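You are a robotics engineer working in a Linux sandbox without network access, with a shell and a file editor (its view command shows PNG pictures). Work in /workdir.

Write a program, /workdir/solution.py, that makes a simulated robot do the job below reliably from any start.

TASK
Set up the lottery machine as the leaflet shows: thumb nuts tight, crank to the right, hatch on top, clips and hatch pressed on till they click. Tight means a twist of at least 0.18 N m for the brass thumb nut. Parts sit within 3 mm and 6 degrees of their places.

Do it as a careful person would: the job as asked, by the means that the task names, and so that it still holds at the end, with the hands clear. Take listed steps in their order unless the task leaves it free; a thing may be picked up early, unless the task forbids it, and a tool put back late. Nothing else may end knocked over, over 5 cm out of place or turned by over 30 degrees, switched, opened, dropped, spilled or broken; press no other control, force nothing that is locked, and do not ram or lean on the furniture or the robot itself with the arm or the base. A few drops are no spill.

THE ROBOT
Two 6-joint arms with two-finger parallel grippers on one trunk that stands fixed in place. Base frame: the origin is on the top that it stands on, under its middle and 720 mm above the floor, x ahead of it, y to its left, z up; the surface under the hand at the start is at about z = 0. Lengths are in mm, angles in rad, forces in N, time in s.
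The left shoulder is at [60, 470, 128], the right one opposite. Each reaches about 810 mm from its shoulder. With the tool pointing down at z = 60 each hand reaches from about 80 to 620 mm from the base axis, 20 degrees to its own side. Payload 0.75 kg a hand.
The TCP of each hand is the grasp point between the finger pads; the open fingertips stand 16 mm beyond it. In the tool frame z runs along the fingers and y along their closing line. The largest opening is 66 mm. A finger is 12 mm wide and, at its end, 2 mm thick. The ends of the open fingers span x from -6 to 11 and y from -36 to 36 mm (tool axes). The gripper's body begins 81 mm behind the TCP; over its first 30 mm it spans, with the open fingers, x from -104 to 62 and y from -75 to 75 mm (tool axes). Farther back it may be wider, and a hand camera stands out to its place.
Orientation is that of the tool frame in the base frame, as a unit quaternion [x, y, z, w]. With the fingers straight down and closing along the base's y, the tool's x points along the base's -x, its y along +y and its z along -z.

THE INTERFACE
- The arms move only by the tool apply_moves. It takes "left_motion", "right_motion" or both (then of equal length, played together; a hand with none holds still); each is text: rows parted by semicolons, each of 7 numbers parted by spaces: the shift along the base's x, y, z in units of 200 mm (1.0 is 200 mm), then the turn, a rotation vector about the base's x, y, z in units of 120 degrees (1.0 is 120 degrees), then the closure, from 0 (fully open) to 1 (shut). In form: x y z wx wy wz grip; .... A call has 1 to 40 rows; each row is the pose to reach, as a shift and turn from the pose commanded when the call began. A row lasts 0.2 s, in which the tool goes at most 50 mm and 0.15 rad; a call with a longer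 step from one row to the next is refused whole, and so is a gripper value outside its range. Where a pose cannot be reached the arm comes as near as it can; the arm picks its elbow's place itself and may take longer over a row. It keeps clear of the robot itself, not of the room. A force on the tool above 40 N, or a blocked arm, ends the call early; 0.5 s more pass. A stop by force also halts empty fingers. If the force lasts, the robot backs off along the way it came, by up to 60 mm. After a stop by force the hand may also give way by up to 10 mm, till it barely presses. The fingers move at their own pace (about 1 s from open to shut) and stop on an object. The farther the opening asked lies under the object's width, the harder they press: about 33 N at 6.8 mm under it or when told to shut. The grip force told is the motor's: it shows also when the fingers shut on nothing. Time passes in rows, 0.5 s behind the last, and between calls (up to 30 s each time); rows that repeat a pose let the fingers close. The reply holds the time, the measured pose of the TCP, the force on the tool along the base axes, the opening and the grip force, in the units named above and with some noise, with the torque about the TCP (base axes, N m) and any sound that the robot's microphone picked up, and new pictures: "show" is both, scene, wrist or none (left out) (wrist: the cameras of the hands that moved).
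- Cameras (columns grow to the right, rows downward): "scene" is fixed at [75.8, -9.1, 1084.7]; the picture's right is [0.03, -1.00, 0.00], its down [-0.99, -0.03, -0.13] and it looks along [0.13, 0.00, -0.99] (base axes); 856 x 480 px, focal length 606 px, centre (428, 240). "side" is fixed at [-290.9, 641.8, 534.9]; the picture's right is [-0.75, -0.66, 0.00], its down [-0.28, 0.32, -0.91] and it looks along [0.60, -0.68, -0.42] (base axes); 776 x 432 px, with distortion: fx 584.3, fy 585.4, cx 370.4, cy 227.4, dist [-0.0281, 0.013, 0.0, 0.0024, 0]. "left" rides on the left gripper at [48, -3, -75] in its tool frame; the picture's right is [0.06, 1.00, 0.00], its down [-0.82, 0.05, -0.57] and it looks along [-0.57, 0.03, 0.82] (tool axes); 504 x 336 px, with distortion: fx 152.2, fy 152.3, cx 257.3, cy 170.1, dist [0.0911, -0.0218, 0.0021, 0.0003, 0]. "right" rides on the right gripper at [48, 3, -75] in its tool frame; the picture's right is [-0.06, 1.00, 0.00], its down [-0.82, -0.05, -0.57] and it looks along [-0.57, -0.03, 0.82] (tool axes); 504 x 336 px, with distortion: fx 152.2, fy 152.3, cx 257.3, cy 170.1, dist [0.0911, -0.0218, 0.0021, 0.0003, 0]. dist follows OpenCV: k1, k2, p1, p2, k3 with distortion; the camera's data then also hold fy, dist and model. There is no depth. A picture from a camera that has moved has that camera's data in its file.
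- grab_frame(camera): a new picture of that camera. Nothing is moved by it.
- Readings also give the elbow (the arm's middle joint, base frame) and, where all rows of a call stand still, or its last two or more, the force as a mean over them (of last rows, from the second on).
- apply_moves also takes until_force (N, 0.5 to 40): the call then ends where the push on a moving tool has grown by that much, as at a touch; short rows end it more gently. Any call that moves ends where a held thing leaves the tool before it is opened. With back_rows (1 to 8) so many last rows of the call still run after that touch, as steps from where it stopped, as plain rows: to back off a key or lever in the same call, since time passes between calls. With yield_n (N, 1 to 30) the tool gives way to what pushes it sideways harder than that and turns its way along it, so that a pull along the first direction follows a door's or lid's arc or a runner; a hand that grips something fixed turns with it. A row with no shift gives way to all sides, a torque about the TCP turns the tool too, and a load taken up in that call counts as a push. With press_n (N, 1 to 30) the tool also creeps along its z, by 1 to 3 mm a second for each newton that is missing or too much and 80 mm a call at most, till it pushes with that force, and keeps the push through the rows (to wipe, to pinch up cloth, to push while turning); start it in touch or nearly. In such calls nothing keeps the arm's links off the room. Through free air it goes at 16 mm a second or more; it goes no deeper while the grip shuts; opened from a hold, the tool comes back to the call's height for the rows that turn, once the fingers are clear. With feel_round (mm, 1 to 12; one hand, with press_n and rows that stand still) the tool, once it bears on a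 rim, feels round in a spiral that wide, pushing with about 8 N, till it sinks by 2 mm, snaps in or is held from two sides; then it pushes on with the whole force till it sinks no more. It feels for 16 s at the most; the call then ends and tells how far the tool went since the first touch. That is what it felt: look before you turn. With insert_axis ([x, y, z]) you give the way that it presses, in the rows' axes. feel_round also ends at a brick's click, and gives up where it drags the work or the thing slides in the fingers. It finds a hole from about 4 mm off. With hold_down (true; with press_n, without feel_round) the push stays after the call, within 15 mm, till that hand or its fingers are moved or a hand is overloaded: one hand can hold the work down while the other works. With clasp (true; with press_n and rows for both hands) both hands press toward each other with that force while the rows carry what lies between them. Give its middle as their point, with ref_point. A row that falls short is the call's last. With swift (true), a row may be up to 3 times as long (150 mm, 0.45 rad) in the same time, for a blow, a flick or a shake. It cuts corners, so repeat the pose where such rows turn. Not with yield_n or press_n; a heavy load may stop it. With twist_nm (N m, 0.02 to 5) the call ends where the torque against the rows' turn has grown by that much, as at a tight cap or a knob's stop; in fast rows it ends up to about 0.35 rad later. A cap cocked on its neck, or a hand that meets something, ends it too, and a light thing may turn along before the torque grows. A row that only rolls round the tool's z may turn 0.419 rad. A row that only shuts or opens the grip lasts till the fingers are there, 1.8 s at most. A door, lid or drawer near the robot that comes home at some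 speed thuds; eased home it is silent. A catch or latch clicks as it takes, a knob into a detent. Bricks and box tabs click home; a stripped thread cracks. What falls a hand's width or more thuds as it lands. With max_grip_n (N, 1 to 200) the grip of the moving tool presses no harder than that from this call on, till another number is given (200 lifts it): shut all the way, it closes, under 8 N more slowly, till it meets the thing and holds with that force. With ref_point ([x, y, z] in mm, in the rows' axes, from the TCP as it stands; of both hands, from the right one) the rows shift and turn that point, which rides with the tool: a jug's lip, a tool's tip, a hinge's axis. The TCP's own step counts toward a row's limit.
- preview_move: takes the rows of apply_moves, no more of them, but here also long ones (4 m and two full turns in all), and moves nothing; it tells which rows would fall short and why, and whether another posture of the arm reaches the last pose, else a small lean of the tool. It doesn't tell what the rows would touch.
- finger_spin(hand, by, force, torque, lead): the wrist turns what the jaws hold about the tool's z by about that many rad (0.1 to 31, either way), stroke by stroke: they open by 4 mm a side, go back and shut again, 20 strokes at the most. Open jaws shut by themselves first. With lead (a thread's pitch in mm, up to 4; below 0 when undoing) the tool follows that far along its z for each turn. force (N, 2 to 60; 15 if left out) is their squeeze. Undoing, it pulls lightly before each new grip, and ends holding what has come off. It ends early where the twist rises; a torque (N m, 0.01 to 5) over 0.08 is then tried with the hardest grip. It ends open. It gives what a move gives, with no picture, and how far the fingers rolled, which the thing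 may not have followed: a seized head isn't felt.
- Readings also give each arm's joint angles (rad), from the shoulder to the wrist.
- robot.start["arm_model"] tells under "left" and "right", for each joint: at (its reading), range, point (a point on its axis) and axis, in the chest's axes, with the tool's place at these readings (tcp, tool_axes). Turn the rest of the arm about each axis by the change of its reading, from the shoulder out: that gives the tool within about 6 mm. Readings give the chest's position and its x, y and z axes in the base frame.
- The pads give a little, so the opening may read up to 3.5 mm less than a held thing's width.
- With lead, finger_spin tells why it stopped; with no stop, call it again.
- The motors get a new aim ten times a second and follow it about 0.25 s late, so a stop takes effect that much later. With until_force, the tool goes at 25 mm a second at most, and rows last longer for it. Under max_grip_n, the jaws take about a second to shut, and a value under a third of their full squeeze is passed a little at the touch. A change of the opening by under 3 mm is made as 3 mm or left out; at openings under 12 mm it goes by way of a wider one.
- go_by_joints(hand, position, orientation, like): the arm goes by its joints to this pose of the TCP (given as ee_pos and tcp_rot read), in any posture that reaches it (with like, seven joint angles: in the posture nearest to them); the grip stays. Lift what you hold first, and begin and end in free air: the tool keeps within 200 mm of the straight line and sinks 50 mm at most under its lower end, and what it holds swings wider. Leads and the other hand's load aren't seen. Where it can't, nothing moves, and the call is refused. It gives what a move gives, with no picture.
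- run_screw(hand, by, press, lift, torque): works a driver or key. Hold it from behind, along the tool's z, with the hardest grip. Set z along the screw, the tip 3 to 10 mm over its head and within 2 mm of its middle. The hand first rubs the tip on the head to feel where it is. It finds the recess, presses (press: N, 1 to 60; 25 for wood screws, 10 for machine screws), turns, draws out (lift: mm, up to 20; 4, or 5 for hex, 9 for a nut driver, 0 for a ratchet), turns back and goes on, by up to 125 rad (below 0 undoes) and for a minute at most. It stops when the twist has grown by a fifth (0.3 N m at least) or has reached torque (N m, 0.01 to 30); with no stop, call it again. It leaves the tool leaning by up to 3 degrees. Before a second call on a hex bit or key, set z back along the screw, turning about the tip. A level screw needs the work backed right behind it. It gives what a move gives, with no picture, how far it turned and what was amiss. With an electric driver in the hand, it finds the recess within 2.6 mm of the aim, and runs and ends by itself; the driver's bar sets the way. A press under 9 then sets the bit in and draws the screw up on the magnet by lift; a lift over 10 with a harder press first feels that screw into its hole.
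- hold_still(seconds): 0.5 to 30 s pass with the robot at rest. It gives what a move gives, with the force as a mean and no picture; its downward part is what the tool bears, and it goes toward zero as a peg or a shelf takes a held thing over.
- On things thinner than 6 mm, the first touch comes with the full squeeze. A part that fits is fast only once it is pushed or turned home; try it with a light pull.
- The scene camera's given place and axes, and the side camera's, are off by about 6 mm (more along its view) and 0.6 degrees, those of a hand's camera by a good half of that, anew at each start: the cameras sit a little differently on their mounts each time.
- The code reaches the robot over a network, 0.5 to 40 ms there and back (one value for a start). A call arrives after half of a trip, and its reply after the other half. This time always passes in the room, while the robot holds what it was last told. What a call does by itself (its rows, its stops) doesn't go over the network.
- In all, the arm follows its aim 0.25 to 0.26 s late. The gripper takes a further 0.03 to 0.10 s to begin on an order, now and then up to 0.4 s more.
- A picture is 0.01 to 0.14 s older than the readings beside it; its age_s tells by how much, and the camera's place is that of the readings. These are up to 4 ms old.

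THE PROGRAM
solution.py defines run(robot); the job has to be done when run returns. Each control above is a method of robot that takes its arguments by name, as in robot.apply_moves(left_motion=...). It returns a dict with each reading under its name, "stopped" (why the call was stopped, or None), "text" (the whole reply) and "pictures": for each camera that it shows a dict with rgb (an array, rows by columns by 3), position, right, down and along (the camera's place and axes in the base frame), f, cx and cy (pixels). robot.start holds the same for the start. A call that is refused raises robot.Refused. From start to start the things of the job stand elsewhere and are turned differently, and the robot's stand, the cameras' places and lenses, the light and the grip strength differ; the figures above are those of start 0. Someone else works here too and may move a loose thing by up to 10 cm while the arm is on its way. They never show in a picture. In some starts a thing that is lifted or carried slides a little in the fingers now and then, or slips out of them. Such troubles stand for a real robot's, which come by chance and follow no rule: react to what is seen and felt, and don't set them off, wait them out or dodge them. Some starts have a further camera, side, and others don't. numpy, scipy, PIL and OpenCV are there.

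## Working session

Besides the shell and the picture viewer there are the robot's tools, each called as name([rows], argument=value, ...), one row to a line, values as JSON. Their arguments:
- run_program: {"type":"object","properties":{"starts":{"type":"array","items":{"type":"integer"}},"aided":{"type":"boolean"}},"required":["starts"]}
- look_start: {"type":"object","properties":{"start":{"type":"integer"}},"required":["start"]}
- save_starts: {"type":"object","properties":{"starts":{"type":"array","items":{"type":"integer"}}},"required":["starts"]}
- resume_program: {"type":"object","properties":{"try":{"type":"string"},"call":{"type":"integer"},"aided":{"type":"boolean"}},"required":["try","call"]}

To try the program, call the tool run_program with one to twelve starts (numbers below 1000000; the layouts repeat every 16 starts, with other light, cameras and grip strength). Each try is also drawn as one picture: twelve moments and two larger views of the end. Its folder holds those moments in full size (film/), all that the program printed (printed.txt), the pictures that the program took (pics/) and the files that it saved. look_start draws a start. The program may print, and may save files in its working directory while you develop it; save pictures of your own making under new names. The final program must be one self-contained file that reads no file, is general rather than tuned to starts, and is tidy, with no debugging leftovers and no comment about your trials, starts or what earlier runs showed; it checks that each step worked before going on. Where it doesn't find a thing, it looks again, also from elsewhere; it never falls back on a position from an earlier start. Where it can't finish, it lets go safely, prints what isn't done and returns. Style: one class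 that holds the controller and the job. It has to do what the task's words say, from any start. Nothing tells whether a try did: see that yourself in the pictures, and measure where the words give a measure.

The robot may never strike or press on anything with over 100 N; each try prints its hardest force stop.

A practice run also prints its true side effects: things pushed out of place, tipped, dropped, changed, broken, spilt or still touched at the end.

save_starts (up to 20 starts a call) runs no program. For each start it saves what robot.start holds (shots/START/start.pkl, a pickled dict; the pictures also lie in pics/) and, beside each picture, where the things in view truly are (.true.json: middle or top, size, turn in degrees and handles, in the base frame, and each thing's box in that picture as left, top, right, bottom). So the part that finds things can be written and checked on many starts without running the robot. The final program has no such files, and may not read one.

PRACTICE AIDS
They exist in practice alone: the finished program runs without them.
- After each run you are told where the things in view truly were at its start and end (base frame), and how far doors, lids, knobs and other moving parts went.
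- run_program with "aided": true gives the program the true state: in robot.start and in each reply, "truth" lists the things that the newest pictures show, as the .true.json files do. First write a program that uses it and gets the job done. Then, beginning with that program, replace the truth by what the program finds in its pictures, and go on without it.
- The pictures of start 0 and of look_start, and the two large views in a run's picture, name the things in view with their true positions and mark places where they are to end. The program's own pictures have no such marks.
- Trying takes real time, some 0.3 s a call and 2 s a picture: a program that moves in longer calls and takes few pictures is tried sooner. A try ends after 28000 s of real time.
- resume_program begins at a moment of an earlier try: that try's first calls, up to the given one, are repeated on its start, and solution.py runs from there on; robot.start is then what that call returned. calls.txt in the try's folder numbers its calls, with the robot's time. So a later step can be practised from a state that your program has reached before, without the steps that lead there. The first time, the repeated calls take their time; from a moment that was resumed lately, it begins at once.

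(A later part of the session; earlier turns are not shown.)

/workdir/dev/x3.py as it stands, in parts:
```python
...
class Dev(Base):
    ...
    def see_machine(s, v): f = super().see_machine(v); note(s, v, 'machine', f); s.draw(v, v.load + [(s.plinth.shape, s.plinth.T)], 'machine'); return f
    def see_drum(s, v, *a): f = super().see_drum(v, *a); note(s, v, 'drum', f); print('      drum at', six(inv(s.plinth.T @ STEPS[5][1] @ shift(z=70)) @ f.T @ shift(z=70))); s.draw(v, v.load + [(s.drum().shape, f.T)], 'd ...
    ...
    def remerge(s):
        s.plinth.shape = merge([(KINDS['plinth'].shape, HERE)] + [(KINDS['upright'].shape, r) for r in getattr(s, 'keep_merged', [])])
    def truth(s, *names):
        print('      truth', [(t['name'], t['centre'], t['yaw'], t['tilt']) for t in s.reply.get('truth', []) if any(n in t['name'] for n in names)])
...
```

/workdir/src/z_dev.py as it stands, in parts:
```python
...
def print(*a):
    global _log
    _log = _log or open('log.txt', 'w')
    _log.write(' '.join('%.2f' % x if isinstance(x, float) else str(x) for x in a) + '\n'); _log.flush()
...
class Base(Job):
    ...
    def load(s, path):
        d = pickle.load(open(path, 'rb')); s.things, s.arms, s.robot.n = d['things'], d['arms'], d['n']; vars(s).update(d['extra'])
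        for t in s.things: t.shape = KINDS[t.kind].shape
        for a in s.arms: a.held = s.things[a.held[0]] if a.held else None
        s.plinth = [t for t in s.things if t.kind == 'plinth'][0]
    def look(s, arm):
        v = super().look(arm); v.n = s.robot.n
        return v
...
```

```bash
cd /workdir; cat src/g_sight.py src/h_plan.py
```

```text
    # ------------------------------------------------------------ looking with the hands
    def look(self, arm):
        """A picture of the hand's camera, placed by the arm's calibration."""
        self.send(arm, [], show='wrist')
        v = new_view(self.reply['pictures'][arm.name])
        v.q, v.width = self.joints(arm), float(self.read(arm, 'grip_width'))
        self.place_camera(arm, v)
        return v

    def place_camera(self, arm, v):
        v.tool = self.tool(arm, v.q)
        v.T = v.tool @ arm.mount
        v.hand = (hand_shape(round(v.width), False), v.tool)
        v.load = [(arm.held.shape, v.tool @ arm.hold)] if arm.held else []

    def in_front(self, v, thing):
        """What may hide the thing in this view."""
        span = norm(put(thing.T, thing.shape.middle) - v.T[:3, 3]) + thing.shape.radius
        near = [(s, T) for s, T in self.obstacles(thing) if norm(put(T, s.middle) - v.T[:3, 3]) - s.radius < span]
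        return [v.hand] + v.load + near

    def find_mount(self, arm, views):
        """Where the camera sits on the hand, from the fingers' outlines in some of its pictures."""
        v = new_view(self.reply['pictures'][arm.name])
        v.tone, v.T = np.mean([view.tone for view in views], 0), arm.mount
        fits = [fit(v, finger_outline(OPEN), HERE, [], v.T, spread(3, 3, 5, .25, .25, .25), self.rng) for _ in range(3)]
        best = max(fits, key=lambda f: f.score)
        if best.score > .4:
            arm.mount = inv(best.T) @ arm.mount
        return best.score > .4

    def viewpoints(self, arm, count):
        """Well spread postures from which the hand's camera sees the plinth."""
        others, found = self.surroundings(arm), []
        middle = put(self.plinth.T, (0, 0, TOP))
        azimuth = np.degrees(np.arctan2(*(middle - arm.base)[1::-1]))
        for _ in range(3000):
            lean, tilt, spin, ahead, far = self.rng.uniform((-80, 0, -130, 10, 110), (80, 45, 130, 70, 170))
            T = pose(middle) @ turn('z', azimuth + lean) @ turn('y', -tilt) @ turn('z', spin - lean) @ DOWN
            q = self.reach(arm, T @ shift(-ahead, 0, -far), .15)
            if q is not None and self.room(self.links(arm, q, OPEN), others, 45) >= 45:
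                found.append(q)
            if len(found) == 60:
                break
        found, chosen = np.array(found), [int(np.argmin([abs(q[3]) + abs(q[5]) for q in found]))]
        while len(chosen) < count:
            gaps = norm((found[:, None] - found[chosen]) * (3, 2, 1.5, 2, 1.5, .8))
            chosen.append(int(gaps.min(1).argmax()))
        return sorted(found[chosen], key=lambda q: q[5] * arm.side)

    def fit_plinth(self, arm, v, sigma, tries):
        """Keeps with the view the best fit of the plinth in it, as the plinth's pose in the camera's frame."""
        self.place_camera(arm, v)
        others = self.in_front(v, self.plinth)
        for rng in [self.rng] * tries or [None]:
            f = fit(v, self.plinth.shape, self.plinth.T, others, v.T, sigma, rng)
            f = fit(v, self.plinth.shape, f.T, others, f.T, spread(9, 9, 9, 3, 3, 3), reaches=(1.5, 1.5))
            if f.score > v.score:
                v.score, v.plinth = f.score, inv(v.T) @ f.T
                v.weights = np.linalg.cholesky(np.linalg.inv(np.linalg.inv(f.H + np.eye(6) * 1e-3) * .25 +
                                                             np.diag(spread(.2, .2, .2, .06, .06, .06) ** 2))).T

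    def solve_arm(self, arm, views, mount):
        """Fits the joints' zeros, the base and the mount to the views. Gives each view's misfit."""
        sigma = np.r_[np.radians([3, 1, 1, 3, 2, 2]), 20, 20, 2, spread(.4, .4, .4, .25, .25, .25)]
        read = [v.q - arm.zero for v in views]

        def misfits(x):
            zero, base, change = np.split(x * sigma, [6, 9])
            return np.array([v.weights @ unscrew(inv(chain(arm.shoulder + base, q + zero)[-1] @ mount @ screw(change)
                                                     @ v.plinth) @ self.plinth.T) for v, q in zip(views, read)])

        def cost(x):
            r = misfits(x)
            return np.r_[(r / (1 + (r ** 2).sum(1, keepdims=True) / 30) ** .4).ravel(), x]

        x = least_squares(lambda x: np.r_[misfits(x).ravel() / 5, x], np.zeros(15), loss='soft_l1', max_nfev=20).x
        x = least_squares(cost, x, max_nfev=30).x
        arm.zero, base, change = np.split(x * sigma, [6, 9])
        arm.base, arm.mount = arm.shoulder + base, mount @ screw(change)
        for v, q in zip(views, read):
            v.q = q + arm.zero
        return norm(misfits(x))

    def calibrate(self, arm):
        """Learns how the arm truly stands to its readings, from views of the plinth."""
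        views, mount = [], None
        for count in (7, 4, 4):
            for q in self.viewpoints(arm, count):
                if self.travel(arm, q, 40):
                    views.append(self.look(arm))
                    views[-1].score = -1
            if mount is None and self.find_mount(arm, views):
                mount = arm.mount
            if mount is None:
                continue
            for sigma, tries in ((spread(9, 9, 7, 3, 3, 3), 2), (spread(3, 3, 3, 1, 1, 1), 1), (spread(2, 2, 2, .5, .5, .5), 0)):
                for v in views:
                    self.fit_plinth(arm, v, sigma, tries)
                    v.distances = None
                misfits = self.solve_arm(arm, views, mount)
            if sum(m < 6 and v.score > .25 for m, v in zip(misfits, views)) >= 6:
                return True
        return False

    def best_fit(self, v, thing, T, others, pivot, sigma, good):
        """A plain fit, or where that is not good, the best of some searches."""
        best = fit(v, thing.shape, T, others, pivot, sigma)
        for widen in (1, 1.5, 2.5):
            if best.score < good:
                f = fit(v, thing.shape, T, others, pivot, sigma * np.where(sigma > spread(2, 2, 2, .9, .9, .9), widen, 1), self.rng)
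                best = f if f.score > best.score + .02 else best
        return best

    def see_machine(self, v):
        """Corrects the pose of the plinth, and with it of all that is set on it."""
        level = flat(*self.plinth.T[:2, 3], 0, yaw_of(self.plinth.T))
        f = self.best_fit(v, self.plinth, level, self.in_front(v, self.plinth), level, STANDING, .45)
        if f.count > 30 and f.score > .3:
            change = f.T @ inv(self.plinth.T)
            for thing in self.things:
                if thing.placed or thing is self.plinth:
                    thing.T = change @ thing.T
        return f

    def see_held(self, arm, v):
        """Corrects where the held part sits in the hand."""
        pad = v.tool @ shift(*PAD)
        f = self.best_fit(v, arm.held, v.tool @ arm.hold, [v.hand], pad, IN_HAND, .5)
        if f.score > .25:
            arm.hold = inv(v.tool) @ f.T
            v.load = [(arm.held.shape, f.T)]
        return f

    def see_standing(self, v, thing, sigma=spread(4, 4, 1, .4, .4, 5)):
        f = self.best_fit(v, thing, thing.T, self.in_front(v, thing), thing.T, sigma, .55)
        if f.score > .3:
            thing.T = f.T
        return f

    # ------------------------------------------------------------ choosing a grip
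    def strain(self, arm, q):
        """Grows as a posture nears the ends of the joints or the stretched arm."""
        _, _, elbow, roll, pitch, spin = q - arm.zero
        return float((np.maximum(0, [.9 - elbow, abs(roll) - 1.3, .8 - pitch, pitch - 1.9, abs(spin) - 2.6]) ** 2).sum() * 8)

    def stance(self, arm, part, T, grip, width, rise, turns=None):
        """The best way for the arm to have the part in this grip at T (or a pose that looks alike), or None.

        The hand has to come and go along its fingers, and to rise with the part."""
        options = []
        for alike in turns or KINDS[part.kind].alike:
            tool = T @ alike @ grip
            if tool[2, 2] < -.25:
                stops = [tool, tool @ shift(z=-20), tool @ shift(z=-BACK), shift(z=rise / 2) @ tool, shift(z=rise) @ tool]
                joints = [self.reach(arm, stop, .03) for stop in stops]
                if all(q is not None for q in joints):
                    cost = max(self.strain(arm, q) for q in joints) + .02 * abs(joints[0][5])
                    options.append((cost, alike, tool, joints))
        best, others = None, self.obstacles(part) + FIXTURES
        for cost, alike, tool, joints in sorted(options, key=lambda o: o[0]):
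            if best and cost > best.cost:
                break
            room = 9.
            for q in joints:
                if room > 1.5:
                    room = self.room(self.links(arm, q, min(OPEN, width + 12)), others, room)
            aloof = self.room([(hand_shape(OPEN, False), shift(z=50) @ tool)], FIXTURES, 35) if room > 1.5 else 0
            cost += ((9 - room) / 4) ** 2 + ((35 - aloof) / 8) ** 2
            if room > 1.5 and (not best or cost < best.cost):
                best = SimpleNamespace(arm=arm, grip=grip, width=width, turn=alike, tool=tool, cost=cost)
        return best

    def allowed(self, stance):
        """Near its own base the robot is asked whether it would go there."""
        arm = stance.arm
        if norm((stance.tool[:3, 3] - arm.base)[:2]) > 300:
            return True
        inward = pose(4 * unit((arm.base - stance.tool[:3, 3]) * (1, 1, 0)))
        stops = [self.reach(arm, inward @ stance.tool @ shift(z=-back)) for back in (BACK, 0)]
        if any(q is None for q in stops):
            return False
        poses = [chain(arm.shoulder, q - sag(q) - arm.zero)[-1] for q in stops]
        rows = [self.row(arm, T) for T in [shift(z=120) @ poses[0]] + poses]
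        return 'body' not in self.robot.preview_move(**{f'{arm.name}_motion': as_text(rows)})['text']

    def grips(self, part):
        """All the grips for a part that keep the rest of the hand off it."""
        if not hasattr(KINDS[part.kind], 'poses'):
            KINDS[part.kind].poses = [
                (grip, width) for point, yaw, width in KINDS[part.kind].grips for tilt in range(-130, 131, 10)
                if gap_between(hand_shape(min(OPEN, width + 12)), grip := grip_pose(point, yaw, tilt),
                               part.shape, HERE, 5) > 4]
        return KINDS[part.kind].poses

    def blur(self, stance, part, place, host):
        """How uncertain (mm) a picture from just above the place leaves the held part's foot against its host."""
        arm, rise = stance.arm, shift(z=KINDS[part.kind].lift + 3)
        v = SimpleNamespace(**vars(arm.lens), T=rise @ stance.tool @ arm.mount)
        hand, load = (hand_shape(round(stance.width), False), rise @ stance.tool), rise @ stance.tool @ inv(stance.grip)
        key, total = put(place, KINDS[part.kind].key), 0.
        pad = rise @ stance.tool @ shift(*PAD)
        for shape, T, others, pivot, sigma in ((part.shape, load, [hand], pad, IN_HAND),
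                                               (host.shape, host.T, [hand, (part.shape, load)], host.T, STANDING)):
            lines = visible_edges(v, shape, T, others)
            J = slopes(v, lines, pivot) * np.sqrt(lines.weight)[:, None]
            doubt = np.linalg.inv(J.T @ J + np.diag(sigma ** -2.))
            across = inv(pivot)[:3, :2].T
            A = np.c_[across, np.cross(put(inv(pivot), key), across)]
            total += np.trace(A @ doubt @ A.T)
        return np.sqrt(total)

    def placing(self, arm, part, place, grip, width):
        """A nut has to go on with the fingers straight down and the hand's flat side to the upright."""
        if part.kind != 'nut':
            return self.stance(arm, part, place, grip, width, KINDS[part.kind].lift + 12)
        if tilt_of(grip) > 172 and all(self.reach(arm, self.nut_stance(place, a), .03) is not None for a in (-SWING, SWING)):
            return self.stance(arm, part, place, grip, width, 24, [turn('z', -yaw_of(grip @ DOWN))])

    def placings(self, part, place, host):
        """The stances in which either arm can set the part in its place, with their costs."""
        found = []
        for arm in self.arms:
            for grip, width in self.grips(part):
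                stance = self.placing(arm, part, place, grip, width)
                if stance:
                    lean, blur = 180 - tilt_of(stance.tool), self.blur(stance, part, place, host)
                    stance.cost += (lean / 35) ** 2 + (blur / .6) ** 2
                    found.append(stance)
        return sorted(found, key=lambda s: s.cost)

    def picking(self, part, stance, T=None):
        return self.stance(stance.arm, part, part.T if T is None else T, stance.grip, stance.width, 30)

    def direct(self, part, placings, T=None):
        """The cheapest of the placings whose grip can also be taken where the part is, or None."""
        pairs = [(s.cost + pick.cost, s, pick) for s in placings if (pick := self.picking(part, s, T))]
        for _, stance, pick in sorted(pairs, key=lambda p: p[0]):
            if self.allowed(pick) and self.allowed(stance):
                return stance
```

```bash
cd /workdir; cat src/i_steps.py src/z_dev.py dev/x3.py dev/r.py
```

```text
    # ------------------------------------------------------------ picking up and setting down
    def go(self, arm, T):
        q = self.reach(arm, T)
        need(q is not None and self.travel(arm, q), f'the {arm.name} hand did not get through')

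    def move(self, arm, T, pace=8., **options):
        need(self.straight(arm, T, pace, **options), f'the {arm.name} hand was stopped')

    def close_on(self, arm, width):
        self.set_fingers(arm, 0)
        arm.span = self.set_fingers(arm, 0) if self.read(arm, 'finger_force') < 15 else self.read(arm, 'grip_width')
        self.doubt_command(arm, 1.5, .3)
        return abs(arm.span + 1 - width) < 4.5

    def take(self, part, stance):
        """Looks at the part from above the grip, picks it up and sees how it sits in the hand."""
        arm = stance.arm
        self.park(self.partner(arm))
        for _ in range(4):
            pick = need(self.picking(part, stance), f'the {part.kind} cannot be gripped as planned')
            arm.width = min(OPEN, stance.width + 24)
            self.go(arm, pick.tool @ shift(z=-BACK))
            need(self.spot(self.look(arm), part), f'the {part.kind} is not where it was')
            seen = self.picking(part, stance)
            if seen and self.miss(arm, seen.tool @ shift(z=-BACK), [PAD, (0, 40, 0)]) < 10:
                break
        pick = need(seen, f'the {part.kind} cannot be gripped as planned')
        arm.width = min(OPEN, stance.width + 14)
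        self.move(arm, pick.tool @ shift(z=-BACK + 12))
        self.move(arm, pick.tool)
        self.settle(arm, pick.tool, within=1.3, tries=2)
        if not self.close_on(arm, stance.width):
            self.withdraw(arm, stance.width)
            need(False, f'the fingers did not close on the {part.kind}')
        arm.held, arm.hold, part.placed = part, inv(self.tool(arm)) @ part.T @ pick.turn, False
        self.move(arm, shift(z=30) @ pick.tool)
        self.check_hold(arm, self.look(arm))

    def check_hold(self, arm, v):
        need(self.holds(arm) and self.see_held(arm, v).score > .25, f'the {arm.held.kind} does not sit in the hand')

    def holds(self, arm):
        return arm.held is not None and abs(self.read(arm, 'grip_width') - arm.span) < 4

    def withdraw(self, arm, width):
        if arm.held:
            arm.held.T, arm.held = self.tool(arm) @ arm.hold, None
        self.set_fingers(arm, width + 13)
        self.doubt_command(arm, 1.5, .3)
        self.straight(arm, self.tool(arm) @ shift(z=-BACK), 8)

    def place(self, kind, rel):
        """Where a part belongs; the hatch goes with the drum."""
        return self.drum().T @ shift(z=133) if kind == 'hatch' else self.plinth.T @ rel

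    def drum(self):
        return next(t for t in self.things if t.kind == 'drum')

    def see_drum(self, v, loose=1.5):
        drum = self.drum()
        axle = drum.T @ shift(z=70)
        f = self.best_fit(v, drum, drum.T, self.in_front(v, drum), axle, spread(loose, loose, .7, 8, .3, .4), .6)
        if f.score > .3:
            drum.T = f.T
        return f

    def see_seat(self, v, kind):
        f = self.see_drum(v) if kind == 'hatch' else self.see_machine(v)
        need(f.score > .3 and f.count > 30, 'the machine is not where it was')

    def height(self, arm, place):
        """How far the held part is above its place."""
        key = KINDS[arm.held.kind].key
        return put(inv(place) @ self.tool(arm) @ arm.hold, key)[2] - key[2]

    def set_in(self, arm, rel):
        """Carries the held part over its place, lines it up by sight and lowers it; where it jams, tries anew.

        Gives the tool's pose for a given height of the part."""
        part = arm.held
        lift, key, stop = KINDS[part.kind].lift, KINDS[part.kind].key, KINDS[part.kind].stop
        stance = need(self.placing(arm, part, self.place(part.kind, rel), inv(arm.hold), arm.span), 'the grip does not suit')
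        self.go(arm, shift(z=lift + 12) @ stance.tool)
        bias = BIAS.get(part.kind, HERE)

        def aim(up):
            return self.place(part.kind, rel) @ bias @ shift(*aside, up) @ stance.turn @ inv(arm.hold)

        for attempt in range(7):
            aside = ngon(.9, 5)[attempt * 2 % 5] * (attempt > 1)
            for _ in range(4):
                v = self.look(arm)
                self.check_hold(arm, v)
                self.see_seat(v, part.kind)
                off = self.miss(arm, aim(lift + 3), [put(arm.hold, key)])
                self.settle(arm, aim(lift + 3), [put(arm.hold, key)], .7)
                if off < 1.6:
                    break
            for up in [*np.arange(lift - 6, stop - 1, -7), stop - 3]:
                self.move(arm, aim(up), 3, free=False)
                if self.height(arm, self.place(part.kind, rel)) > max(up + 3.4, stop + 2.2):
                    break
            else:
                return aim
            self.move(arm, aim(lift + 5), 4, free=False)
        need(False, f'the {part.kind} does not go in')

    def press_home(self, arm, goal, point, axis):
        """Pushes along the axis, harder step by step, until there is a click."""
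        q = solve(arm.base, goal)
        lead = axis @ jacobian(arm.base, q, point)[:3] / 1000 / STIFFNESS
        for force in (7, 12, 16, 20, 23, 26, 29):
            done = self.send(arm, [q - sag(q) + lead * force] * 2)
            clicked = 'click' in self.reply['text']
            if clicked or not done:
                break
        self.send(arm, [q - sag(q) + lead] * 2)
        return clicked

    # ------------------------------------------------------------ the nuts
    def nut_stance(self, place, angle, up=0.):
        return place @ turn('z', angle) @ shift(1.5, 0, 22 + up) @ DOWN


# ================================================================ development only
import pickle, time, os, sys
from PIL import Image, ImageDraw
np.set_printoptions(precision=2, suppress=True, linewidth=200)
_log = None
def print(*a):
    global _log
    _log = _log or open('log.txt', 'w')
    _log.write(' '.join('%.2f' % x if isinstance(x, float) else str(x) for x in a) + '\n'); _log.flush()
TRUE_KIND = {'lottery plinth': 'plinth', 'drum upright': 'upright', 'red lottery drum': 'drum', 'green ball dish': 'dish', 'prize sign': 'sign', 'brass thumb nut': 'nut', 'black axle clip': 'clip', 'gold drum hatch': 'hatch', 'brass hand bell': 'bell', 'large lottery parts board': 'large_board', 'small lottery parts board': 'small_board', 'lottery machine leaflet': 'leaflet'}
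def true_things(things):
    if isinstance(things, dict): things = things['things']
    out = []
    for t in things:
        k = TRUE_KIND.get(t['name'])
        if not k: continue
        T = flat(*t['centre'][:2], max(0, t['centre'][2] - t['size'][2] / 2) if t['tilt'] else t['foot_top_z'][0], t['yaw'])
        if k == 'small_board': T[2, 3] = 0
        if k == 'drum': T = T @ shift(-21)
        out.append(SimpleNamespace(kind=k, shape=KINDS[k].shape, T=T, placed=False, tilt=t['tilt']))
    return out
def six(T): return np.r_[T[:3, 3], np.degrees(rotvec(T))]
def overlay(v, shapes, others=(), scale=2, box=None, label=''):
    im = Image.fromarray(v.rgb); box = box or (0, 0, im.width, im.height)
    im = im.crop(box).resize((int((box[2] - box[0]) * scale), int((box[3] - box[1]) * scale)), Image.BICUBIC)
    d = ImageDraw.Draw(im)
    for k, (s, T) in enumerate(shapes):
        for (u, w) in (visible_edges(v, s, T, [o for o in list(others) + list(shapes) if o[1] is not T]).uv + .5 - box[:2]) * scale:
            d.rectangle([u - .5, w - .5, u + .5, w + .5], fill=[(0, 255, 255), (255, 0, 255), (0, 255, 0)][k % 3])
    im = im.rotate(180) if v.size[0] == 504 else im
    ImageDraw.Draw(im).text((3, 3), label, fill=(255, 255, 0))
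    return im
class Counter:
    def __init__(s, robot, n=0): s.robot, s.n, s.start, s.Refused = robot, n, robot.start, robot.Refused
    def __getattr__(s, name):
        f = getattr(s.robot, name)
        def call(**kw):
            r = f(**kw); s.n += 1
            if r.get('stopped'): print('   call', s.n, 'stopped:', r['stopped'])
            extra = [f'{k}: {r[k]}' for k in r if not k.startswith(('left_', 'right_', 'chest')) and 'allow a turn' not in k and 'stops so far' not in k and k != r.get('stopped') and k not in ('stopped', 'text', 'time_s', 'pictures', 'truth')]
            if extra and name != 'grab_frame': print('   call', s.n, extra)
            return r
        return call
class Base(Job):
    def __init__(s, robot):
        c = Counter(robot)
        if not {'left', 'right'} <= set(c.start.get('pictures', {})):
            c.start = dict(c.start, pictures=pickle.load(open('/workdir/shots/0/start.pkl', 'rb'))['pictures'])
        super().__init__(c); s.reply = robot.start; s.pics = 0
    def seed(s):
        s.things = true_things(s.robot.start['truth']); s.plinth = [t for t in s.things if t.kind == 'plinth'][0]
    def save(s, tag):
        things = [SimpleNamespace(**{k: v for k, v in vars(t).items() if k != 'shape'}) for t in s.things]
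        arms = [SimpleNamespace(**{**vars(a), 'held': [i for i, t in enumerate(s.things) if t is a.held]}) for a in s.arms]
        pickle.dump(dict(things=things, arms=arms, n=s.robot.n, reply={k: v for k, v in s.reply.items() if k not in ('pictures', 'arm_model')}, extra={k: v for k, v in vars(s).items() if k.startswith('keep')}), open(f'state_{s.robot.n}.pkl', 'wb'))
        print(f'== state {tag} at call {s.robot.n}, t={s.reply["time_s"]}, cpu={time.process_time():.0f}')
    def load(s, path):
        d = pickle.load(open(path, 'rb')); s.things, s.arms, s.robot.n = d['things'], d['arms'], d['n']; vars(s).update(d['extra'])
        for t in s.things: t.shape = KINDS[t.kind].shape
        for a in s.arms: a.held = s.things[a.held[0]] if a.held else None
        s.plinth = [t for t in s.things if t.kind == 'plinth'][0]
    def look(s, arm):
        v = super().look(arm); v.n = s.robot.n
        return v
    def draw(s, v, shapes, tag='', **kw):
        overlay(v, shapes, [v.hand], label=f'{v.n} {tag}', **kw).save(f'o_{v.n:04d}_{tag}.png')
def note(s, v, name, f):
    print('   see', name, 'score %.2f n %.0f' % (f.score, f.count), 'change', f.change * [1, 1, 1, 57, 57, 57])
class Dev(Base):
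    rel = None
    def see_machine(s, v): f = super().see_machine(v); note(s, v, 'machine', f); s.draw(v, v.load + [(s.plinth.shape, s.plinth.T)], 'machine'); return f
    def see_drum(s, v, *a): f = super().see_drum(v, *a); note(s, v, 'drum', f); print('      drum at', six(inv(s.plinth.T @ STEPS[5][1] @ shift(z=70)) @ f.T @ shift(z=70))); s.draw(v, v.load + [(s.drum().shape, f.T)], 'drum'); return f
    def see_held(s, arm, v): f = super().see_held(arm, v); note(s, v, 'held', f); return f
    def see_standing(s, v, t, **kw): f = super().see_standing(v, t, **kw); note(s, v, t.kind, f); s.draw(v, [(t.shape, f.T)], t.kind); return f
    def spot(s, v, t): return s.see_standing(v, t, **(dict(sigma=spread(4, 4, 2, 12, 12, 1)) if t.kind == 'bell' else {})).score > .3
    def play(s, arm, rows, **kw):
        r = super().play(arm, rows, **kw)
        if s.rel is not None and arm.held and 'show' not in kw and abs(s.height(arm, s.place(arm.held.kind, s.rel))) < 40: s.state(arm, s.where(arm, s.rel))
        return r
    def state(s, arm, tag, goal=None):
        print(' ', s.robot.n, tag, '' if goal is None else (s.tool(arm) - goal)[:3, 3].round(1), 'F', s.read(arm, 'contact_force'), 'w', s.read(arm, 'grip_width'), s.read(arm, 'finger_force'))
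    def where(s, arm, rel, v=None):
        T = inv(s.place(arm.held.kind, rel)) @ s.tool(arm) @ arm.hold; key = KINDS[arm.held.kind].key
        return 'key %s tilt %s' % ((put(T, key) - key).round(1), T[:2, 2].__mul__(57.3).round(1))
    def remerge(s):
        s.plinth.shape = merge([(KINDS['plinth'].shape, HERE)] + [(KINDS['upright'].shape, r) for r in getattr(s, 'keep_merged', [])])
    def truth(s, *names):
        print('      truth', [(t['name'], t['centre'], t['yaw'], t['tilt']) for t in s.reply.get('truth', []) if any(n in t['name'] for n in names)])
    def step(s, kind, rel):
        place = s.place(kind, rel); s.rel = None
        part = ([a.held for a in s.arms if a.held] or [min([t for t in s.things if t.kind == kind and not t.placed], key=lambda t: norm((t.T - place)[:3, 3]))])[0]
        if not any(a.held for a in s.arms):
            p = s.direct(part, s.placings(part, place, s.drum() if kind == 'hatch' else s.plinth))
            print('=====', kind, p.arm.name, 'lean', 180 - tilt_of(p.tool), 'cam', p.tool[2, 0]); s.take(part, p); s.save('taken')
        arm = [a for a in s.arms if a.held][0]; s.rel = rel
        aim = s.set_in(arm, rel); s.save('in')
        if kind in ('clip', 'hatch'):
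            place = s.place(kind, rel)
            print('clicked', s.press_home(arm, aim(0), put(place, (0, 0, 7)), -place[:3, 2]))
        s.withdraw(arm, arm.span); part.placed = True
        v = s.look(arm); s.see_seat(v, kind); s.truth('drum', kind)
        if kind == 'drum': s.see_drum(v)
        else: s.see_standing(v, part, sigma=spread(2, 2, 3, 3, 3, 3))
        print('  RESULT', part.kind, six(inv(s.place(kind, rel)) @ part.T)); s.save('done')
def run(robot):
    s = Dev(robot); s.load('/workdir/runs/020_start0/state_120.pkl'); s.remerge()
    for a in s.arms: a.span = 51.6
    for kind, rel in STEPS[5:9] + STEPS[10:]: s.step(kind, rel)
```

resume_program(try="020_start0", call=120, aided=true)

```text
start 0: the program ran to its end; ended at 508 s after 139 calls; force stops 0; side effects: none; picture: runs/022_start0/film.png
truly, at the start (base frame, mm): lottery plinth middle [291.0, -60.0, 23.0], turned -93.0 degrees; drum upright middle [380.0, 138.0, 71.0], turned 90.0 degrees; drum upright middle [380.0, -278.0, 71.0], turned -90.0 degrees; red lottery drum middle [362.0, 299.0, 78.0], turned -90.0 degrees; green ball dish middle [253.0, -286.0, 19.0], turned -85.0 degrees; prize sign middle [385.0, -400.0, 78.0], turned -90.0 degrees; brass hand bell middle [186.0, 322.0, 51.0], turned 81.0 degrees; brass thumb nut middle [245.0, 120.0, 17.0], turned -90.0 degrees; black axle clip middle [245.0, 180.0, 18.0], turned -90.0 degrees; brass thumb nut middle [185.0, -253.0, 17.0], turned -35.0 degrees; black axle clip middle [200.0, -385.0, 18.0], turned -90.0 degrees; gold drum hatch middle [240.0, 250.0, 22.0], turned -90.0 degrees; large lottery parts board middle [320.0, 255.0, 4.0], turned -90.0 degrees; lottery machine leaflet middle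 [571.0, -92.0, 133.0], turned -94.0 degrees; small lottery parts board middle [295.0, -325.0, 15.0], turned -90.0 degrees
truly, at the end (base frame, mm): lottery plinth middle [291.0, -60.0, 23.0], turned -93.0 degrees; drum upright middle [334.0, 6.0, 85.0], turned 86.0 degrees; drum upright middle [327.0, -131.0, 85.0], turned -93.0 degrees; red lottery drum middle [329.0, -82.0, 134.0], turned -93.0 degrees; green ball dish middle [233.0, -57.0, 33.0], turned -94.0 degrees; prize sign middle [385.0, -400.0, 78.0], turned -90.0 degrees; brass hand bell middle [233.0, -144.0, 69.0], turned -152.0 degrees; brass thumb nut middle [245.0, 120.0, 17.0], turned -90.0 degrees; black axle clip middle [333.0, -22.0, 150.0], turned 86.0 degrees; brass thumb nut middle [185.0, -253.0, 17.0], turned -35.0 degrees; black axle clip middle [328.0, -103.0, 150.0], turned 87.0 degrees; gold drum hatch middle [345.0, -62.0, 208.0], turned 60.0 degrees; small lottery parts board middle [295.0, -325.0, 15.0], turned -90.0 degrees; lottery machine leaflet middle [571.0, -92.0, 133.0], turned -94.0 degrees; large lottery parts board middle [320.0, 255.0, 4.0], turned -90.0 degrees
```

```bash
cd /workdir/runs/022_start0; cat log.txt | cut -c1-260; ls . film
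```

```text
  121 key [-0.2 -0.4 31.3] tilt [-0.1  0.1]  F [ 1.4 -4.4 -1.6] w 51.6 32.5
   see held score 0.74 n 139 change [-0.01  0.01 -0.03  0.02 -0.06  0.04]
   see machine score 0.72 n 148 change [ 0.46  0.06  0.4  -0.09 -0.02 -0.11]
  123 key [-0.3  1.2 22.6] tilt [-0.2  0.9]  F [-1.5  5.6 -5.7] w 51.6 33.2
  124 key [-0.4  1.  24.9] tilt [-0.2  0.9]  F [-4.3 17.  -7.7] w 51.6 32.8
  125 key [ 0.8  1.3 20.7] tilt [-0.3  1. ]  F [-0.7 -3.7 -2.7] w 51.6 33.4
  126 key [ 1.7  2.1 20.7] tilt [-0.1  1. ]  F [  3.5 -12.7   1.5] w 51.6 32.7
   see held score 0.71 n 139 change [ 0.01  0.02  0.06 -0.11  0.1  -0.02]
   see machine score 0.74 n 141 change [-0.3  -0.14  0.21 -0.09  0.01 -0.04]
  128 key [-0.1  1.6 18.4] tilt [0.1 1. ]  F [-0.1  0.2 -4.8] w 51.6 32.7
  129 key [ 0.4  1.9 21.3] tilt [-0.  1.]  F [ 0.3 -5.5 -1.5] w 51.6 33.1
   see held score 0.75 n 139 change [-0.01 -0.03 -0.05  0.05 -0.04  0.  ]
   see machine score 0.72 n 143 change [ 0.09  0.24  0.21 -0.08  0.01  0.12]
  131 key [ 0.1  1.8 10.5] tilt [0. 1.]  F [ 1.9 -5.2 -2.3] w 51.6 32.6
  132 key [-0.1  1.6  1.6] tilt [0.1 1.1]  F [ 0.8 -3.9 -3.2] w 51.6 32.8
  133 key [ 0.3  2.1 -0.1] tilt [-0.1  0.5]  F [  2.5 -17.2   4.2] w 51.6 32.9
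== state in at call 133, t=288.2, cpu=2
   see machine score 0.70 n 418 change [ 0.19  0.71  0.34 -0.13  0.02 -0.03]
      truth [('drum upright', [336.0, 5.0, 85.0], 87.0, 0), ('drum upright', [328.0, -131.0, 85.0], -94.0, 0), ('red lottery drum', [332.0, -83.0, 134.0], -93.0, 1), ('gold drum hatch', [240.0, 250.0, 22.0], -90.0, 0)]
   see drum score 0.63 n 182 change [-0.38 -0.26 -0.18  0.35 -0.03 -0.11]
      drum at [-0.11  1.87 -0.29 -0.14 -0.15 -0.19]
  RESULT drum [ 0.07  1.71 -0.29 -0.14 -0.15 -0.19]
== state done at call 136, t=292.0, cpu=2
===== clip left lean 19.98 cam -0.34
   see clip score 0.69 n 122 change [ 0.47 -2.91 -0.39 -0.03  0.01  0.61]
   see held score 0.69 n 112 change [-0.55 -0.6   0.29  0.    4.04  0.  ]
== state taken at call 144, t=312.0, cpu=3
  146 key [ 0.7 -0.  17.5] tilt [-0.3  0.1]  F [-2.2  4.1 -2. ] w 43.8 32.8
   see held score 0.59 n 112 change [ 0.37 -0.07 -0.29 -0.01 -3.1   0.06]
   see machine score 0.57 n 287 change [-0.31  0.32 -0.06 -0.19 -0.19  0.06]
  148 key [ 0.4 -0.2  7.5] tilt [-0.  -0.2]  F [-3.6  5.  -2.9] w 43.8 33.5
  149 key [ 0.7 -0.7  9.5] tilt [-0.1  0.2]  F [ 0.3  0.4 -1.5] w 43.8 33.0
  150 key [-0.7 -1.3  9. ] tilt [0.3 0.2]  F [  6.8 -11.1   3.1] w 43.8 33.0
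  151 key [ 0.5 -0.1  8.4] tilt [-0.1 -0. ]  F [ 2.1 -1.6 -1.1] w 43.8 33.4
   see held score 0.50 n 112 change [ 0.07  0.    0.01 -0.05  0.03  0.06]
   see machine score 0.61 n 270 change [-0.16 -0.21  0.38 -0.2  -0.19 -0.  ]
  153 key [1.2 0.6 8. ] tilt [-0.3 -0.1]  F [-0.1  0.5 -1.3] w 43.8 33.0
  154 key [-0.8 -0.6 10.3] tilt [0.3 0.2]  F [ 6.5 -9.2  2.5] w 43.8 32.4
  155 key [0.1 0.  9.2] tilt [ 0.1 -0.2]  F [ 3.4 -4.8  0.3] w 43.8 32.5
  156 key [-0.2  0.3 -0.6] tilt [ 0.2 -0.1]  F [-1.   0.9 -2.3] w 43.8 33.2
  157 key [-0.6 -0.2 -0.6] tilt [0.3 0.1]  F [ 4.  -6.5  2.6] w 43.8 33.0
== state in at call 157, t=336.4, cpu=4
  158 key [ 0.3  0.4 -0.7] tilt [ 0.1 -0.1]  F [-1.6  1.   3.6] w 43.8 32.4
  159 key [ 0.3  0.5 -0.9] tilt [ 0.1 -0.1]  F [  5.  -10.4  12.1] w 43.8 33.0
  160 key [ 0.4  0.8 -1.1] tilt [-0.1 -0.1]  F [-2.4  0.2  9.9] w 43.8 33.0
  161 key [ 0.2  1.  -0.9] tilt [-0.1  0.1]  F [ 1.9 -5.4 14.9] w 43.8 32.9
  162 key [ 0.2  0.9 -1. ] tilt [-0.2  0.1]  F [  6.1 -11.7  21.5] w 43.8 32.8
   call 163 ['heard: snap']
  163 key [ 0.4  0.9 -1.8] tilt [-0.3  0.1]  F [ 3.2 -7.2 21.4] w 43.8 33.2
  164 key [ 0.2  0.9 -1.9] tilt [-0.2  0.2]  F [  5.1 -11.9  26.2] w 43.8 32.9
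  165 key [ 0.4  1.  -1. ] tilt [-0.3  0.2]  F [-3.5  3.2 -3.3] w 43.8 32.4
clicked False
   see machine score 0.69 n 292 change [ 0.16 -0.07  0.04 -0.11  0.   -0.08]
      truth [('drum upright', [335.0, 6.0, 85.0], 87.0, 0), ('drum upright', [328.0, -131.0, 85.0], -94.0, 0), ('red lottery drum', [331.0, -83.0, 134.0], -93.0, 3), ('black axle clip', [334.0, -22.0, 150.0], 87.0, 0), ('black axle clip', [200.0, -385.0, 18.0]
   see clip score 0.60 n 133 change [ 0.31  0.54 -0.6  -0.67  1.38 -0.1 ]
  RESULT clip [  0.12   0.42  -1.6   -2.62  -0.7  179.69]
== state done at call 168, t=347.9, cpu=5
   call 169 ["right hand would fall short: row 3 (row 3: the arm would meet the robot's body; short by 9.0 mm and 0.0 rad; no clear posture reaches the last pose from here; it does with the tool turned by [-0.262, 0.017, 0.017] rad about the base axes)"]
   call 170 ["right hand would fall short: row 3 (row 3: the arm would meet the robot's body; short by 21.0 mm and 0.0 rad; no clear posture reaches the last pose from here; it does with the tool turned by [0.0, 0.244, -0.087] rad about the base axes)"]
   call 171 ["right hand would fall short: row 3 (row 3: the arm would meet the robot's body; short by 24.0 mm and 0.0 rad; no clear posture reaches the last pose from here; it does with the tool turned by [-0.175, 0.192, -0.017] rad about the base axes)"]
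   call 172 ["right hand would fall short: row 3 (row 3: the arm would meet the robot's body; short by 8.0 mm and 0.0 rad; no clear posture reaches the last pose from here; it does with the tool turned by [0.0, 0.227, -0.122] rad about the base axes)"]
   call 173 ['every row is in reach: ']
===== clip right lean 40.00 cam 0.64
   see clip score 0.68 n 102 change [-0.73 -1.03 -0.45 -0.01 -0.05  0.97]
   see held score 0.59 n 85 change [-0.7   0.01  1.85 -0.01  0.44  0.03]
== state taken at call 181, t=367.2, cpu=5
  183 key [ 0.5 -0.  15. ] tilt [-0.3  0.1]  F [-3.7 -2.8 -4.4] w 44.0 32.2
   see held score 0.50 n 54 change [-0.15  0.11  0.28 -0.07  1.87  0.06]
   see machine score 0.67 n 146 change [ 1.77  1.62 -0.02 -0.12  0.06 -0.4 ]
  185 key [-0.9  0.4 10.1] tilt [ 0.3 -0. ]  F [1.2 1.6 1. ] w 44.0 32.7
  186 key [ 0.1 -0.8  9.2] tilt [ 0.1 -0.1]  F [-0.9 -0.2 -1.8] w 44.0 32.5
  187 key [ 0.3 -0.   8.8] tilt [-0.2  0.2]  F [-0.3 -0.5 -2.4] w 44.0 32.9
   see held score 0.62 n 48 change [-0.34  0.08  0.19 -0.01 -0.06 -0.  ]
   see machine score 0.70 n 122 change [-0.28 -0.28 -0.18 -0.03  0.04  0.01]
  189 key [-0.2 -0.   9.5] tilt [0.2 0. ]  F [-0.8  0.2 -1. ] w 44.0 32.4
  190 key [0.4 0.8 9.1] tilt [0.  0.2]  F [ 1.5  0.3 -1.6] w 44.0 32.4
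  191 key [0.1 0.3 9.4] tilt [0. 0.]  F [ 0.   0.  -0.3] w 44.0 33.1
  192 key [ 0.1 -0.1  9.2] tilt [ 0.1 -0.1]  F [-2.3  0.7 -1.1] w 44.0 32.6
  193 key [ 0.1 -0.1 -0.1] tilt [0.  0.1]  F [ 1.5  1.3 -2.2] w 44.0 32.6
  194 key [-0.1 -0.6 -1.6] tilt [0.3 0. ]  F [0.1 1.7 0.3] w 44.0 32.0
== state in at call 194, t=391.3, cpu=6
  195 key [ 0.9 -1.  -2. ] tilt [-0.3 -0. ]  F [-1.   1.   2.6] w 44.0 32.1
  196 key [ 1.  -1.3 -2.2] tilt [-0.2  0. ]  F [2.3 5.2 8.2] w 44.0 32.4
  197 key [ 1.1 -1.4 -2.5] tilt [-0.4 -0.2]  F [ 1.8  5.9 10.3] w 44.0 32.4
  198 key [ 1.  -1.8 -2.5] tilt [-0.4 -0.2]  F [ 5.3  8.9 16.8] w 44.0 32.2
   call 199 ['heard: snap']
  199 key [ 1.  -1.9 -2.9] tilt [-0.5 -0.1]  F [ 5.5  9.1 18.9] w 44.0 32.9
  200 key [ 1.  -2.  -2.9] tilt [-0.5 -0.1]  F [ 5.8 10.6 20.8] w 44.0 32.6
  201 key [ 1.3 -2.1 -3. ] tilt [-0.6 -0.1]  F [ 3.8  9.3 22.8] w 44.0 32.8
  202 key [ 0.9 -2.7 -2.8] tilt [-0.4  0.1]  F [ 0.7  1.1 -1.5] w 44.0 32.9
clicked False
   see machine score 0.72 n 180 change [ 0.64 -1.21 -0.22 -0.05  0.05  0.22]
      truth [('drum upright', [335.0, 6.0, 85.0], 87.0, 0), ('drum upright', [327.0, -131.0, 85.0], -93.0, 0), ('red lottery drum', [330.0, -84.0, 134.0], -94.0, 11), ('black axle clip', [334.0, -22.0, 150.0], 87.0, 0), ('black axle clip', [329.0, -103.0, 150.
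   see clip score 0.47 n 107 change [-0.95  2.3   1.33 -0.16  0.01 -0.32]
  RESULT clip [-0.13 -0.36 -1.5  -0.29 -0.39  0.33]
== state done at call 205, t=402.7, cpu=7
   call 206 ['every row is in reach: ']
===== hatch left lean 30.05 cam 0.50
   see hatch score 0.54 n 95 change [ 0.61 -3.74 -0.39 -0.03  0.02 -0.  ]
   see held score 0.67 n 42 change [-0.55 -0.73  1.1   0.09  0.76  0.05]
== state taken at call 214, t=421.8, cpu=8
  215 key [ 2.1 -0.5 17.3] tilt [0.1 0.1]  F [ 2.2 -5.7  1.1] w 15.3 33.1
   see held score 0.65 n 42 change [ 0.38 -0.22 -0.3   0.14 -1.67  0.08]
   see drum score 0.53 n 102 change [ -2.43  -1.8   -0.28 -10.32  -0.01  -0.2 ]
      drum at [ -2.54   0.08  -0.56 -10.51  -0.14  -0.41]
  217 key [-0.9  2.6  9.1] tilt [0.2 0. ]  F [ 11.2 -12.7   6.7] w 15.3 33.1
  218 key [-1.  -1.7 10.3] tilt [0.3 0.2]  F [-6.8 10.7 -7.2] w 15.3 32.9
  219 key [-0.3 -0.5  7.7] tilt [0.3 0.1]  F [-6.6  7.8 -6.1] w 15.3 33.0
  220 key [ 0.5  0.2 11.7] tilt [-0.2 -0.3]  F [ 7.3 -9.1  4.7] w 15.3 33.5
   see held score 0.59 n 42 change [ 0.23  0.18 -0.3  -0.02 -0.62 -0.01]
   see drum score 0.67 n 98 change [-0.18  0.21  0.04  0.44  0.09 -0.04]
      drum at [ -2.72   0.3   -0.57 -10.07  -0.05  -0.46]
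  222 key [0.1 0.4 9.7] tilt [ 0.  -0.1]  F [-1.6  3.  -3.8] w 15.3 33.2
   see held score 0.62 n 42 change [ 0.1   0.03 -0.1   0.02 -0.22  0.01]
   see drum score 0.64 n 99 change [-0.14 -0.05  0.06  0.01  0.07 -0.01]
      drum at [ -2.86   0.26  -0.5  -10.06   0.01  -0.47]
  224 key [ 0.6 -0.3  1.8] tilt [-0.2 -0.3]  F [ 5.8 -7.7  4.1] w 15.3 33.5
  225 key [ 0.5 -0.2  0.7] tilt [-0.6 -0.4]  F [  8.3 -11.5   6.5] w 15.3 33.3
== state in at call 225, t=441.8, cpu=10
  226 key [-1.9 -2.8 -0.1] tilt [0.2 0.1]  F [-4.7  6.6  1.6] w 15.3 33.0
  227 key [-2.1 -3.  -0.4] tilt [0.3 0. ]  F [-1.6  3.6  5.7] w 15.2 33.2
  228 key [-2.  -3.5 -0.7] tilt [0.6 0.1]  F [-2.7  3.8 10.5] w 15.2 33.4
   call 229 ['heard: snap']
  229 key [-1.3 -4.  -1.8] tilt [0.7 0.1]  F [ 3.  -3.6 15.7] w 15.4 33.3
  230 key [-2.  -4.3 -3.4] tilt [1.2 0.2]  F [-1.2  1.9 13.7] w 15.4 33.0
  231 key [-2.  -4.2 -3.4] tilt [1.2 0. ]  F [ 13.5 -17.8  28.2] w 15.3 33.2
  232 key [-2.  -4.3 -3.6] tilt [1.3 0.1]  F [ 4.7 -6.2 24.1] w 15.3 33.0
  233 key [-2.2 -3.2 -3.3] tilt [ 0.8 -0. ]  F [-4.4  6.1 -4.2] w 15.2 33.2
clicked False
   see drum score 0.64 n 122 change [-1.11 -1.58 -0.08 -1.8  -0.04  0.23]
      drum at [ -3.99  -1.3   -0.29 -11.87   0.    -0.23]
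      truth [('drum upright', [334.0, 6.0, 85.0], 86.0, 0), ('drum upright', [327.0, -131.0, 85.0], -93.0, 0), ('red lottery drum', [329.0, -83.0, 134.0], -93.0, 12), ('gold drum hatch', [346.0, -62.0, 208.0], 60.0, 12)]
   see hatch score 0.67 n 87 change [-2.14 -3.07  1.75  3.67  0.11  0.01]
  RESULT hatch [   0.29   -0.03   -1.43    0.03   -2.54 -165.62]
== state done at call 236, t=453.5, cpu=11
   call 237 ['every row is in reach: ']
===== bell left lean 29.93 cam -0.50
   see bell score 0.70 n 64 change [ -0.42  -9.87   2.52 -16.05  -2.97  -0.  ]
   see bell score 0.79 n 81 change [0.53 2.04 0.6  0.23 0.78 0.  ]
   see held score 0.70 n 68 change [ 0.7   0.41 -0.85 -0.04 -0.99  0.02]
== state taken at call 248, t=484.6, cpu=13
  250 key [ 0.5  1.6 15.7] tilt [0.3 0. ]  F [ 1.2 -5.3 -1.7] w 14.3 32.8
   see held score 0.62 n 68 change [-0.    0.13 -0.2   0.04  0.15 -0.02]
   see machine score 0.50 n 306 change [-0.12  0.26 -0.61 -0.03 -0.01  0.01]
  252 key [-1.8 -0.2  9.7] tilt [ 0.6 -0.1]  F [ 0.3  6.  -4.6] w 14.3 32.9
  253 key [-0.1 -0.4 10.2] tilt [-0.  -0.1]  F [-0.8  2.9 -3.8] w 14.3 33.2
   see held score 0.60 n 68 change [-0.38 -0.01  0.52 -0.1   0.46  0.06]
   see machine score 0.51 n 309 change [-0.2   0.09 -0.5  -0.04  0.   -0.08]
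  255 key [-0.   0.4  1.8] tilt [0. 0.]  F [-0.2 -4.7 -1.2] w 14.3 33.3
  256 key [1.1 0.5 1.5] tilt [-0.4 -0.4]  F [-0.2 -4.8  0.2] w 14.3 32.9
== state in at call 256, t=504.6, cpu=14
   see machine score 0.64 n 444 change [-0.09 -0.34  0.02  0.14  0.31  0.42]
      truth [('drum upright', [334.0, 6.0, 85.0], 86.0, 0), ('drum upright', [327.0, -131.0, 85.0], -93.0, 0), ('red lottery drum', [329.0, -82.0, 134.0], -93.0, 12), ('brass hand bell', [233.0, -144.0, 69.0], -152.0, 0), ('gold drum hatch', [345.0, -62.0, 208
   see bell score 0.70 n 80 change [ 0.53  0.82  0.54  0.05 -1.   -0.  ]
  RESULT bell [ 0.7   1.39  2.06  0.7  -1.43 59.78]
== state done at call 259, t=508.4, cpu=15
.:
calls.txt
film
film.png
log.txt
o_0122_machine.png
o_0127_machine.png
o_0130_machine.png
o_0136_drum.png
o_0136_machine.png
o_0139_clip.png
o_0147_machine.png
o_0152_machine.png
o_0168_clip.png
o_0168_machine.png
o_0176_clip.png
o_0184_machine.png
o_0188_machine.png
o_0205_clip.png
o_0205_machine.png
o_0209_hatch.png
o_0216_drum.png
o_0221_drum.png
o_0223_drum.png
o_0236_drum.png
o_0236_hatch.png
o_0239_bell.png
o_0242_bell.png
o_0251_machine.png
o_0254_machine.png
o_0259_bell.png
o_0259_machine.png
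pics
printed.txt
solution.py
state_133.pkl
state_136.pkl
state_144.pkl
state_157.pkl
state_168.pkl
state_181.pkl
state_194.pkl
state_205.pkl
state_214.pkl
state_225.pkl
state_236.pkl
state_248.pkl
state_256.pkl
state_259.pkl

film:
00_271s.png
01_286s.png
02_304s.png
03_323s.png
04_341s.png
05_360s.png
06_399s.png
07_421s.png
08_444s.png
09_473s.png
10_498s.png
11_508s.png
```

View /workdir/runs/022_start0/film.png

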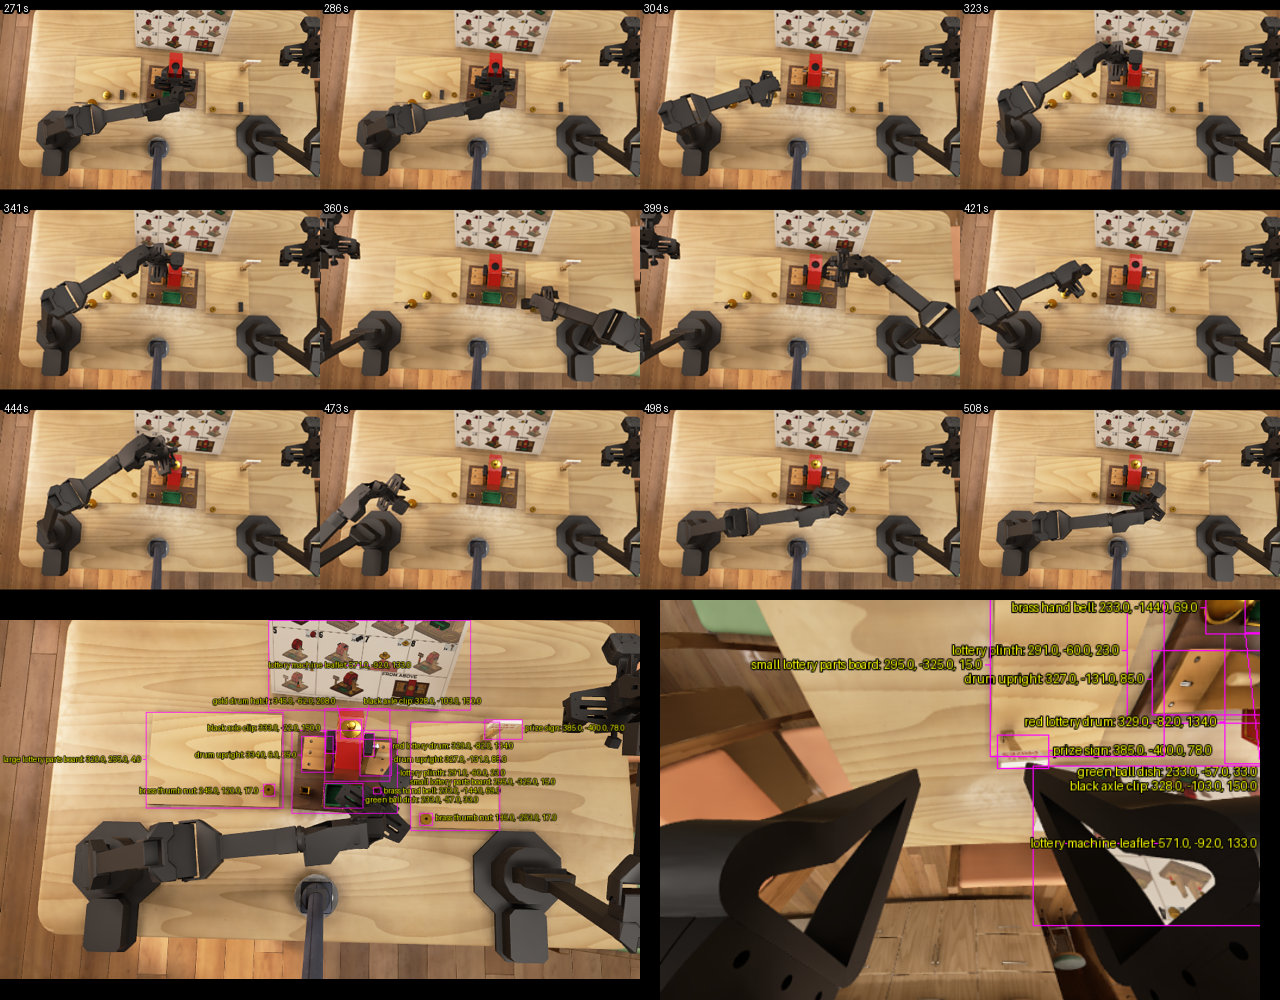

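```bash
cd /workdir; sed -i "s/clicked = 'click' in self.reply\['text'\]/clicked = 'snap' in self.reply['text']/" src/i_steps.py
cat > dev/r.py <<'E'
def run(robot):
    s = Dev(robot); s.load('/workdir/runs/022_start0/state_136.pkl'); s.remerge()
    arm = s.arms[0]
    for k in range(8):
        v = s.look(arm); s.see_machine(v); s.see_drum(v); s.truth('red'); print('t', s.reply['time_s'])
        s.reply = s.robot.hold_still(seconds=25)
    print(s.reply['text'])
E
./mk dev/x3.py dev/r.py; sed -n 1,6p runs/022_start0/calls.txt | cut -c1-200; tail -3 runs/022_start0/calls.txt | cut -c1-200
```

```text
1 3.6 s apply_moves
2 8.6 s apply_moves
3 16.1 s apply_moves
4 16.8 s apply_moves
5 21.4 s apply_moves
6 22.1 s apply_moves
257 505.6 s apply_moves
258 507.7 s apply_moves
259 508.4 s apply_moves
```

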